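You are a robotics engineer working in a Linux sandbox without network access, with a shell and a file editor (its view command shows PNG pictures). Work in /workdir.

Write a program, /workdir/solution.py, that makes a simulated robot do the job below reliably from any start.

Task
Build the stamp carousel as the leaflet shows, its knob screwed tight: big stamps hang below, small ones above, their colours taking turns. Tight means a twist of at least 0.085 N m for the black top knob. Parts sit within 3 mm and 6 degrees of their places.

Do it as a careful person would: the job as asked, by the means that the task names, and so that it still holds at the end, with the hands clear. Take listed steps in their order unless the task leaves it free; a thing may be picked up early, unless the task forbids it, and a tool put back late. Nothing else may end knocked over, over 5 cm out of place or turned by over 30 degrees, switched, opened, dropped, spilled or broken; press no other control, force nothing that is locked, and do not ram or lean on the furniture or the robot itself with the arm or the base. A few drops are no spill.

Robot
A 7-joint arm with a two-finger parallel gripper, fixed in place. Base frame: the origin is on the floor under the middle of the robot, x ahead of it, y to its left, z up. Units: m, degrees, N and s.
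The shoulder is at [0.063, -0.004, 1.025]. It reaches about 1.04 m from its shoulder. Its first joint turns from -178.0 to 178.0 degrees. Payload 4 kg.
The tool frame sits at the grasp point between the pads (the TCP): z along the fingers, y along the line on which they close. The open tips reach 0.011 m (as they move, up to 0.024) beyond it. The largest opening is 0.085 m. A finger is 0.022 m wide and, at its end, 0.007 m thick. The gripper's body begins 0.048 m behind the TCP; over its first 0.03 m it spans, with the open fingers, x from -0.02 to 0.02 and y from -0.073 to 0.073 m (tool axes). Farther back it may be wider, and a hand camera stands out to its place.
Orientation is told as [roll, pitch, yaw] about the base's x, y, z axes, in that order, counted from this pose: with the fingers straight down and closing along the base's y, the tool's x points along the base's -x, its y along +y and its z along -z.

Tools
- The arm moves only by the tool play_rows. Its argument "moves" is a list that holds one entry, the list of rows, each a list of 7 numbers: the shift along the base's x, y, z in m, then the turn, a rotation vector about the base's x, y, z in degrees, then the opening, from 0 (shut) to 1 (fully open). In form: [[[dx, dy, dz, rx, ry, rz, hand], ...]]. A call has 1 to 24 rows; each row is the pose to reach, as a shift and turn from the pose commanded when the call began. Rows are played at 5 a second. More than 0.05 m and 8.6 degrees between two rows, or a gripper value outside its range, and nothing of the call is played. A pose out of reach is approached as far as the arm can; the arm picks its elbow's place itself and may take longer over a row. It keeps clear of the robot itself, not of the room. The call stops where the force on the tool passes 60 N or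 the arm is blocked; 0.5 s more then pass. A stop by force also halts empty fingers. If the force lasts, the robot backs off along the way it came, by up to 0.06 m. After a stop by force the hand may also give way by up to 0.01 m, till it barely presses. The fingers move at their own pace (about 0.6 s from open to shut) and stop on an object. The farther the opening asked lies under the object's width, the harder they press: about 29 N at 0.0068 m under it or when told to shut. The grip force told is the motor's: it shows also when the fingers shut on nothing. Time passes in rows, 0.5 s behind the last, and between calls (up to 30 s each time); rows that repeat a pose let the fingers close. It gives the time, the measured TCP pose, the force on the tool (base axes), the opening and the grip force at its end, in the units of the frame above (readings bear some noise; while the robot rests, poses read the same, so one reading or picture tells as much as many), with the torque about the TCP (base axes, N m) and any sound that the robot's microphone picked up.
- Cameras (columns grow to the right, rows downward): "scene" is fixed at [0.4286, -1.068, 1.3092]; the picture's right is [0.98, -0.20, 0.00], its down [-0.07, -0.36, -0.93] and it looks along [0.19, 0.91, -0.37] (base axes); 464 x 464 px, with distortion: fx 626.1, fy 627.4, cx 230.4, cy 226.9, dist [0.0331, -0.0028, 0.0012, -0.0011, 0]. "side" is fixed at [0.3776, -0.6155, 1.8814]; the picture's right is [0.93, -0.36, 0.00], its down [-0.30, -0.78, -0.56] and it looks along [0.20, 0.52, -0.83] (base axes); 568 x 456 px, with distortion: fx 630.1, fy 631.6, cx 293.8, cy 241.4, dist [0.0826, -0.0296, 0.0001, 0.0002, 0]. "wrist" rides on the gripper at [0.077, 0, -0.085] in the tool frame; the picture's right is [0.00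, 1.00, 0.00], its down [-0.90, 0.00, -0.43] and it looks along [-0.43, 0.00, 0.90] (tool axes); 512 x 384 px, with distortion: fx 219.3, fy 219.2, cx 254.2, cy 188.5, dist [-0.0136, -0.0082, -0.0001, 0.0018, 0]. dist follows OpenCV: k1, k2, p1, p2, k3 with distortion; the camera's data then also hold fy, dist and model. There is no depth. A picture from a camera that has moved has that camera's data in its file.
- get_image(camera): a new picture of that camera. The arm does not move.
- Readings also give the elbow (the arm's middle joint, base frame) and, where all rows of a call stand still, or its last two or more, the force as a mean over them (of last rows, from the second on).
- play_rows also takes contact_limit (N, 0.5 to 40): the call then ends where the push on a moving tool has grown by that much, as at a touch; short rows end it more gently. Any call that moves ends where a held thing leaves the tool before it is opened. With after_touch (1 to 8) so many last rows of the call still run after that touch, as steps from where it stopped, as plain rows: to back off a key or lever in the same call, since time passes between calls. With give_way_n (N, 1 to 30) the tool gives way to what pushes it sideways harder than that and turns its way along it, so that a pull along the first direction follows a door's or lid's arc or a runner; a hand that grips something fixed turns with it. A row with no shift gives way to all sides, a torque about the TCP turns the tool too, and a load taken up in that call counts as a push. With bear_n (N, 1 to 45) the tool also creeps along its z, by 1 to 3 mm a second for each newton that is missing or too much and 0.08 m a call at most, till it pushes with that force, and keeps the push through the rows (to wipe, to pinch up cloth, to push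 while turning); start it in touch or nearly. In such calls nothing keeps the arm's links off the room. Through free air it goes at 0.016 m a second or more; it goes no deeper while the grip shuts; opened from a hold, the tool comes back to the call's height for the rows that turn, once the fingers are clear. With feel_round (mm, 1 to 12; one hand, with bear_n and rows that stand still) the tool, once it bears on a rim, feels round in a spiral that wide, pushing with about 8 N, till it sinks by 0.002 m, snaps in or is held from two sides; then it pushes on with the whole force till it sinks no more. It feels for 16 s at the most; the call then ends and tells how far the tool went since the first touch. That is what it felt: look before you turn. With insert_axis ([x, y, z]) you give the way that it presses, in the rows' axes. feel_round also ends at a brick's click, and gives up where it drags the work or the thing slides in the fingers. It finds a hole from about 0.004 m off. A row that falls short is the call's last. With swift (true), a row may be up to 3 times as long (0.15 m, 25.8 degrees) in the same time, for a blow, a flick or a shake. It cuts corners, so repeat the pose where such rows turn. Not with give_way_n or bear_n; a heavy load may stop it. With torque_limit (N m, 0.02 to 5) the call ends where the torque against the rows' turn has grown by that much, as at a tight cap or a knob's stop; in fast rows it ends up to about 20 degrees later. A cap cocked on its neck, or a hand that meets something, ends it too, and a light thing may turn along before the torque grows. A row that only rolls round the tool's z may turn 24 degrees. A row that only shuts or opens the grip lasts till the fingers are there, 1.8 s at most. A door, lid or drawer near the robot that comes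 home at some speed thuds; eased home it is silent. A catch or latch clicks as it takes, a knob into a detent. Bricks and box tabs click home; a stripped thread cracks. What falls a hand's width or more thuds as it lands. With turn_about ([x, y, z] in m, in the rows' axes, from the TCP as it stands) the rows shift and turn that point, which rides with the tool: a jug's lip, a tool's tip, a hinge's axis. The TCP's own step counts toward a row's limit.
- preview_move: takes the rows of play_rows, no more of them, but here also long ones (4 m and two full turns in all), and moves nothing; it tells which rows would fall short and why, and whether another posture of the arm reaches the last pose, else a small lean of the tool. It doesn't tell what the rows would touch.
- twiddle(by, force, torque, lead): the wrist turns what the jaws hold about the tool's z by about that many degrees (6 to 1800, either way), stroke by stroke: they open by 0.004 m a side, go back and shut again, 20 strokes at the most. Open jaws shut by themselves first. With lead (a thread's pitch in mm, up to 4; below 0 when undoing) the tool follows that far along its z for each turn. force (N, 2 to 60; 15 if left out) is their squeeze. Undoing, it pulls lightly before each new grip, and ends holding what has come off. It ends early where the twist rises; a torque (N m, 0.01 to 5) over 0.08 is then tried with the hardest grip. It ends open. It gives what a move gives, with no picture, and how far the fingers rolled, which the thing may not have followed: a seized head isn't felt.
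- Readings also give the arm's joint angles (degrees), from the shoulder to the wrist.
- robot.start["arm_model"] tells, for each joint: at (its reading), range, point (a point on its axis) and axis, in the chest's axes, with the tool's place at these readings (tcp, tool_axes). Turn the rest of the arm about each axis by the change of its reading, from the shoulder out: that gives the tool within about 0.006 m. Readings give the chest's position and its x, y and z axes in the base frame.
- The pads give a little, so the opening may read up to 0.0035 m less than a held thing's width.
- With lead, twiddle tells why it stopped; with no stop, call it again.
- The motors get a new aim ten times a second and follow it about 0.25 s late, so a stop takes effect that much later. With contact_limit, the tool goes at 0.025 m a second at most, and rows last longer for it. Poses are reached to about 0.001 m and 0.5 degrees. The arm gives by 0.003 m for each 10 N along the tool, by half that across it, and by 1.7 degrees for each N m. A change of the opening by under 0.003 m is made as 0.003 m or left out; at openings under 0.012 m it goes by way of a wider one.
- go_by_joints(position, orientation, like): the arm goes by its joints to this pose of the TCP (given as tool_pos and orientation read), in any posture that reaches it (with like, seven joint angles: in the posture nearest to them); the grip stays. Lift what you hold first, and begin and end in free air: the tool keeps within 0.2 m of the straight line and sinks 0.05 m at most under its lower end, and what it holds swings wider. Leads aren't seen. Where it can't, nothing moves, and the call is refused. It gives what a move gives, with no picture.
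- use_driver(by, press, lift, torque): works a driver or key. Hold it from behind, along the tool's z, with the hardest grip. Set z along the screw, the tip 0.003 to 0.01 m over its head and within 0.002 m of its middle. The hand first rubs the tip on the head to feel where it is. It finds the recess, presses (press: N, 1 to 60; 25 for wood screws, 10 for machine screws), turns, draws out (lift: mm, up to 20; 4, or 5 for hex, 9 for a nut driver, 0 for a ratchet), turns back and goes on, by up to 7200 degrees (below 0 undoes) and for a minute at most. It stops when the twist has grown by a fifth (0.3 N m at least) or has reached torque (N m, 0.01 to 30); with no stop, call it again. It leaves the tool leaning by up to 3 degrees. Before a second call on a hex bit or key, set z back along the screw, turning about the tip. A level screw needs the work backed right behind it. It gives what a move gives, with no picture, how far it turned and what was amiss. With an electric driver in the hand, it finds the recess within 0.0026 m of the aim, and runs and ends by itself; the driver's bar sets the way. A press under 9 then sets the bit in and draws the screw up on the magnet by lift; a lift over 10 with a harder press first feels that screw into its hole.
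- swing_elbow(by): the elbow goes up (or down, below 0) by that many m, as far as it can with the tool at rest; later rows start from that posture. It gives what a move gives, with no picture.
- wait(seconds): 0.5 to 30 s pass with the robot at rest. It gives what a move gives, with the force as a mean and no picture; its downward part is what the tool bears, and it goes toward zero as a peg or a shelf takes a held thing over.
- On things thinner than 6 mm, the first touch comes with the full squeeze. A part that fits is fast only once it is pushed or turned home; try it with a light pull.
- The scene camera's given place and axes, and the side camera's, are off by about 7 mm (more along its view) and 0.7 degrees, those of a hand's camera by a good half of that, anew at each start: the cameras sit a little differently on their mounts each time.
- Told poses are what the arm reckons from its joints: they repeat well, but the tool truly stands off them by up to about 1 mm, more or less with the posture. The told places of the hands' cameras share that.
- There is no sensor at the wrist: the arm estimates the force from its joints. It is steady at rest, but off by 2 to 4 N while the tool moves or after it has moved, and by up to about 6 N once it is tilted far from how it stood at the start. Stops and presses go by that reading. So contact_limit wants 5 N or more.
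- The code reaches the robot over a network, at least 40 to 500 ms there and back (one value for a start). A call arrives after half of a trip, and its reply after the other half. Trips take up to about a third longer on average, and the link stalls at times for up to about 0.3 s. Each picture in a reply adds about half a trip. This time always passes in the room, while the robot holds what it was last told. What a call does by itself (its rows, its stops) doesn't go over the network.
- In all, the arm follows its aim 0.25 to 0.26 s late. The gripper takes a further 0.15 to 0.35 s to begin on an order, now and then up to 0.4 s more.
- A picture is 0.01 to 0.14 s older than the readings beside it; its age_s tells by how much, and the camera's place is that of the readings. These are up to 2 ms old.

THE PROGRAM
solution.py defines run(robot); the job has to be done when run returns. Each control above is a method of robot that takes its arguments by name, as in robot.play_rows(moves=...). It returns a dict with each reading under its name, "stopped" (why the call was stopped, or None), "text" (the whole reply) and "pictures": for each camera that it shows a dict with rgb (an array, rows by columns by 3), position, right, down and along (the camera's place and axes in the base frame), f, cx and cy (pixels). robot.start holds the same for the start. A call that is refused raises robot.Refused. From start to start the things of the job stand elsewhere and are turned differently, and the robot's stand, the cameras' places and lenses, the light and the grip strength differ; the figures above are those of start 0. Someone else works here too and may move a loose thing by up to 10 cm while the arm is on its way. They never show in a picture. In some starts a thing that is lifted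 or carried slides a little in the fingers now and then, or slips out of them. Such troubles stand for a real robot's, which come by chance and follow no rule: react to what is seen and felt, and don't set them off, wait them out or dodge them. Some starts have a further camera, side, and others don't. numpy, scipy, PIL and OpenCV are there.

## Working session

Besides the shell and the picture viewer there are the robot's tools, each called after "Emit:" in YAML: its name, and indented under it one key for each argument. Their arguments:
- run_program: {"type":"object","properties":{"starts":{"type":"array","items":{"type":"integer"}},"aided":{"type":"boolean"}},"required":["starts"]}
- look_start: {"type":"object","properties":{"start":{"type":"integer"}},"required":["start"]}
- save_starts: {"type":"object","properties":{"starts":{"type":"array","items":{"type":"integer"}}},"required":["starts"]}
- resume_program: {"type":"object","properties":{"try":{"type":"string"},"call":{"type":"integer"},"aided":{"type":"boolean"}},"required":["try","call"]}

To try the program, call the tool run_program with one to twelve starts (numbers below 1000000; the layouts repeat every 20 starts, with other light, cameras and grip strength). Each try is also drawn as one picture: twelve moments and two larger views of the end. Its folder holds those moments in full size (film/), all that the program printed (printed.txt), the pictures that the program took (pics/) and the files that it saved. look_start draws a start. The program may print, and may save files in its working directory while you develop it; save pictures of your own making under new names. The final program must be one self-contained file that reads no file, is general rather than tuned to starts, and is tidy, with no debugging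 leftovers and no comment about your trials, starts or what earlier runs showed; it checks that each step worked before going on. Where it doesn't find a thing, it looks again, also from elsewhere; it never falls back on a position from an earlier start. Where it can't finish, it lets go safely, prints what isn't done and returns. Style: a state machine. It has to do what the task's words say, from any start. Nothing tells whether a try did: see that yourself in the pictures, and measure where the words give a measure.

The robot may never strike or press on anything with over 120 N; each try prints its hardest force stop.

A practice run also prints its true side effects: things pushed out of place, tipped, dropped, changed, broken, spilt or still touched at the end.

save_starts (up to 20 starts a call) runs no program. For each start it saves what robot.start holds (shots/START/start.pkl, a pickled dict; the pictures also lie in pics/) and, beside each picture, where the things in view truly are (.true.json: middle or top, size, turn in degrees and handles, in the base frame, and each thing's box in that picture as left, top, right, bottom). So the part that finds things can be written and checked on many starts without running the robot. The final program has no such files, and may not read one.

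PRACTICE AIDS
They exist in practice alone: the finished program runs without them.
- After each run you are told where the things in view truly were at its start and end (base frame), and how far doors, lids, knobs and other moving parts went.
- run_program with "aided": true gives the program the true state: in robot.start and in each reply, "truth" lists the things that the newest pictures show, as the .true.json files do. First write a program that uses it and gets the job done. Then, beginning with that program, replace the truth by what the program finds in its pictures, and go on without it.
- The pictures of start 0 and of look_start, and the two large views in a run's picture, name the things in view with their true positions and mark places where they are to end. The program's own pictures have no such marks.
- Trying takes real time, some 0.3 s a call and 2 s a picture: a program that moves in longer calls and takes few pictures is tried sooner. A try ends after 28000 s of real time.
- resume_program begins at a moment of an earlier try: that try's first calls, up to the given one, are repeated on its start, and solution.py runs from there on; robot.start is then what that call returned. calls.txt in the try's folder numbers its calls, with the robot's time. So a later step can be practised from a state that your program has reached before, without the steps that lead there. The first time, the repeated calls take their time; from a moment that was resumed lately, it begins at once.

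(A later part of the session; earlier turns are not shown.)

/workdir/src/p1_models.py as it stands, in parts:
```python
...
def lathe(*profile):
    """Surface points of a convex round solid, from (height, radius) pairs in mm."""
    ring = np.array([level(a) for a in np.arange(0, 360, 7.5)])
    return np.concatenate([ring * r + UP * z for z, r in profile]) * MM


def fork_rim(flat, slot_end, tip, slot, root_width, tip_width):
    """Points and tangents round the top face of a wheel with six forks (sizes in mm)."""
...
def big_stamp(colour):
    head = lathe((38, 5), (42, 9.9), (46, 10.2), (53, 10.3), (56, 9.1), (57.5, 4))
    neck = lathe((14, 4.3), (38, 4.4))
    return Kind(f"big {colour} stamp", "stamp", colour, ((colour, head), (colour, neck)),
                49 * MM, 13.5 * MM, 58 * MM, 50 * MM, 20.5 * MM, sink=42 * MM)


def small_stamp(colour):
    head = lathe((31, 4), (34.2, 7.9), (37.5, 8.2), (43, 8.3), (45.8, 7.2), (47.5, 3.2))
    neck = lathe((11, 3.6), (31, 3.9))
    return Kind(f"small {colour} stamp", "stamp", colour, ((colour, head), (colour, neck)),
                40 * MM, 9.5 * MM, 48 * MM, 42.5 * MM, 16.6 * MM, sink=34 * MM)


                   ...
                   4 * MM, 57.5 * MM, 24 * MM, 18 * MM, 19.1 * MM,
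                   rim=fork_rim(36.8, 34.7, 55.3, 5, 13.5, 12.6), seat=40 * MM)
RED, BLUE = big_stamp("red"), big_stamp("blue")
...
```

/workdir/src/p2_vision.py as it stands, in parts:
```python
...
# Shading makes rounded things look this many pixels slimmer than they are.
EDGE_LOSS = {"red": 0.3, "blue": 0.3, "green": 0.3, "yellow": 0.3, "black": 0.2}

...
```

```bash
cd /workdir; python - <<'EOF'
s=open('src/p2_vision.py').read()
s=s.replace('{"red": 0.5, "blue": 0.5, "green": 0.4, "yellow": 0.3, "black": 0.2}','{"red": 0.3, "blue": 0.3, "green": 0.3, "yellow": 0.3, "black": 0.2}')
open('src/p2_vision.py','w').write(s)
s=open('src/p1_models.py').read()
s=s.replace("lathe((38, 5), (42, 9.8), (45, 10.1), (53.7, 10.3), (56.2, 9.2), (57.5, 4))","lathe((38, 5), (42, 9.9), (46, 10.2), (53, 10.3), (56, 9.1), (57.5, 4))").replace("lathe((14, 4.2), (38, 4.6))","lathe((14, 4.3), (38, 4.4))")
s=s.replace("lathe((31, 4), (34.3, 7.7), (37, 8.1), (43.2, 8.1), (46.2, 7), (47.5, 3.2))","lathe((31, 4), (34.2, 7.9), (37.5, 8.2), (43, 8.3), (45.8, 7.2), (47.5, 3.2))")
s=s.replace("fork_rim(37, 34.7, 55.3, 5, 13.3, 12.6)","fork_rim(36.8, 34.7, 55.3, 5, 13.5, 12.6)")
open('src/p1_models.py','w').write(s)
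EOF
wc -l src/*; cat src/p2_vision.py | sed -n 1,125p
```

```text
  207 src/p1_models.py
  231 src/p2_vision.py
  104 src/p3_search.py
  542 total


# ---------------------------------------------------------------------------- pictures

# Colours are taken relative to the board's. Each mix of them falls by about 1 from a thing of
# that colour to the board. An edge of the colour "any" is a change of colour either way.
COLOUR_MIXES = {
    "red": (1.2, -1.3, -0.4), "blue": (-1.0, -0.4, 0.9), "green": (-1.5, 1.4, -0.4),
    "yellow": (0.4, 0.5, -1.4), "grey": (-0.7, 0.0, 2.0), "white": (0.0, 0.0, 1.0),
    "black": (-0.6, -0.5, -0.3), "any": ((0.6, -2.5), (0.6, 0.0), (0.6, 2.5))}
# Shading makes rounded things look this many pixels slimmer than they are.
EDGE_LOSS = {"red": 0.3, "blue": 0.3, "green": 0.3, "yellow": 0.3, "black": 0.2}


def board_colour(rgb, tint=None):
    """The board's colour in a picture; `tint` is its colour in an earlier one."""
    pixels = rgb[::4, ::4].reshape(-1, 3).astype(np.float32) + 1
    brightness = pixels.mean(axis=1)
    if tint is None:
        pixels = pixels[brightness > 0.6 * np.percentile(brightness, 80)]
        warmth = pixels[:, 0] / pixels[:, 2]
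        return np.median(pixels[warmth > np.median(warmth)], axis=0)
    ratio = pixels / tint
    gain = ratio.mean(axis=1)
    alike = (np.ptp(ratio, axis=1) < 0.12 * gain) & (gain > 0.5)
    return tint * (np.percentile(gain[alike], 60) if alike.sum() > 200 else 1.0)


class View:
    """A picture of the wrist camera, with the pose it was taken from."""

    def __init__(self, picture, reading, tint, mount, drift):
        self.focus = np.array([picture["f"], picture.get("fy", picture["f"])])
        self.centre = np.array([picture["cx"], picture["cy"]])
        self.distortion = np.array(picture.get("dist", np.zeros(5)), float)
        axes = np.array([picture["right"], picture["down"], picture["along"]]).T
        self.told = frame(picture["position"], Rotation.from_matrix(axes).as_matrix())
        self.tint = board_colour(picture["rgb"], tint)
        self.rgb = cv2.GaussianBlur(picture["rgb"].astype(np.float32), (0, 0), 0.6) / self.tint
        self.opening = reading["grip_width"]
        self.told_tool = np.array(reading["tool_pos"])
        self.correct(mount, drift)
        self.hidden = self.finger_mask()

    def correct(self, mount, drift):
        """Applies the calibration: how the camera sits off its told place."""
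        told = frame(-drift) @ self.told
        self.pose = told @ mount
        self.inverse = np.linalg.inv(self.pose)
        self.tool = told @ np.linalg.inv(CAMERA_IN_TOOL)

    def finger_mask(self):
        mask = np.zeros(self.rgb.shape[:2], np.uint8)
        for piece in hand_pieces(round(self.opening / MM))[:7]:
            corners = carry(self.tool, piece.reshape(-1, 3))
            inside = (corners[:, None] + np.linspace(0, 1, 5)[:, None, None, None]
                      * (corners[None] - corners[:, None])).reshape(-1, 3)
            pixels = self.project(inside)
            pixels = pixels[np.abs(pixels - self.centre).max(axis=1) < 500]
            if len(pixels) > 2:
                cv2.fillConvexPoly(mask, cv2.convexHull(pixels.round().astype(np.int32)), 1)
        return cv2.dilate(mask, np.ones((5, 5), np.uint8))

    def project(self, points):
        """Pixels of points; those far outside the field of view land far off the picture."""
        local = carry(self.inverse, points)
        flat = local[..., :2] / np.maximum(local[..., 2:], 1e-3)
        x, y = flat[..., 0], flat[..., 1]
        r2 = np.minimum(x * x + y * y, 3.0)
        k1, k2, p1, p2, k3 = self.distortion
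        radial = 1 + r2 * (k1 + r2 * (k2 + r2 * k3))
        near_x, near_y = np.clip(x, -2, 2), np.clip(y, -2, 2)
        bent = np.stack([x * radial + 2 * p1 * near_x * near_y + p2 * (r2 + 2 * near_x ** 2),
                         y * radial + 2 * p2 * near_x * near_y + p1 * (r2 + 2 * near_y ** 2)], -1)
        return bent * self.focus + self.centre

    def at_height(self, pixel, z):
        """The point of height z that a pixel shows, or None."""
        matrix = np.array([[self.focus[0], 0, self.centre[0]],
                           [0, self.focus[1], self.centre[1]], [0, 0, 1]])
        flat = cv2.undistortPoints(np.array([[pixel]], float), matrix, self.distortion)[0, 0]
        ray, origin = self.pose[:3, :3] @ (*flat, 1), self.pose[:3, 3]
        if ray[2] > -0.3 or origin[2] < z:
            return None
        return origin + ray * (z - origin[2]) / ray[2]

    def scale(self, point):
        """Pixels to the metre at a point."""
        return self.focus[0] / max(carry(self.inverse, point)[2], 0.02)

    def shows(self, pixels):
        rows, columns = self.hidden.shape
        u, v = np.clip(pixels, -1, (columns, rows)).round().astype(int).T
        inside = (u > 2) & (u < columns - 3) & (v > 2) & (v < rows - 3)
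        return inside & (self.hidden[v % rows, u % columns] == 0)

    def fall(self, colour, inner, outer):
        """How much a colour falls from the pixels `inner` to the pixels `outer`."""
        a, b = (cv2.remap(self.rgb, pixels.astype(np.float32), None, cv2.INTER_LINEAR,
                          borderMode=cv2.BORDER_REPLICATE) for pixels in (inner, outer))
        change = (a - b) @ np.array(COLOUR_MIXES[colour])
        return np.linalg.norm(change, axis=-1) if colour == "any" else change

    def mask(self, colour):
        red, green, blue = cv2.split(self.rgb + 0.03)
        light = (red + green + blue) / 3
        found = {
            "red": lambda: (red > 1.55 * green) & (red > 0.4),
            "blue": lambda: (blue > 2.0 * red) & (blue > 0.5),
            "green": lambda: (green > 1.5 * red) & (green > blue) & (green > 0.3),
            "yellow": lambda: (green > 1.75 * blue) & (red < 1.4 * green) & (green > 0.4),
            "grey": lambda: (blue > 1.25 * red) & (blue < 1.9 * red) & (light > 0.6),
            "white": lambda: (blue > 1.12 * red) & (light > 1.25),
            "black": lambda: light < 0.45}[colour]()
        return (found & (self.hidden == 0)).astype(np.uint8)


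CAMERA_IN_TOOL = frame(CAMERA_PLACE, turn(Y, -25.5) @ turn(UP, 90))


# ---------------------------------------------------------------------- fitting outlines

def silhouette(view, points):
    """Evenly spaced points of a convex solid's silhouette, and its corners in the picture."""
    pixels = view.project(points)
```

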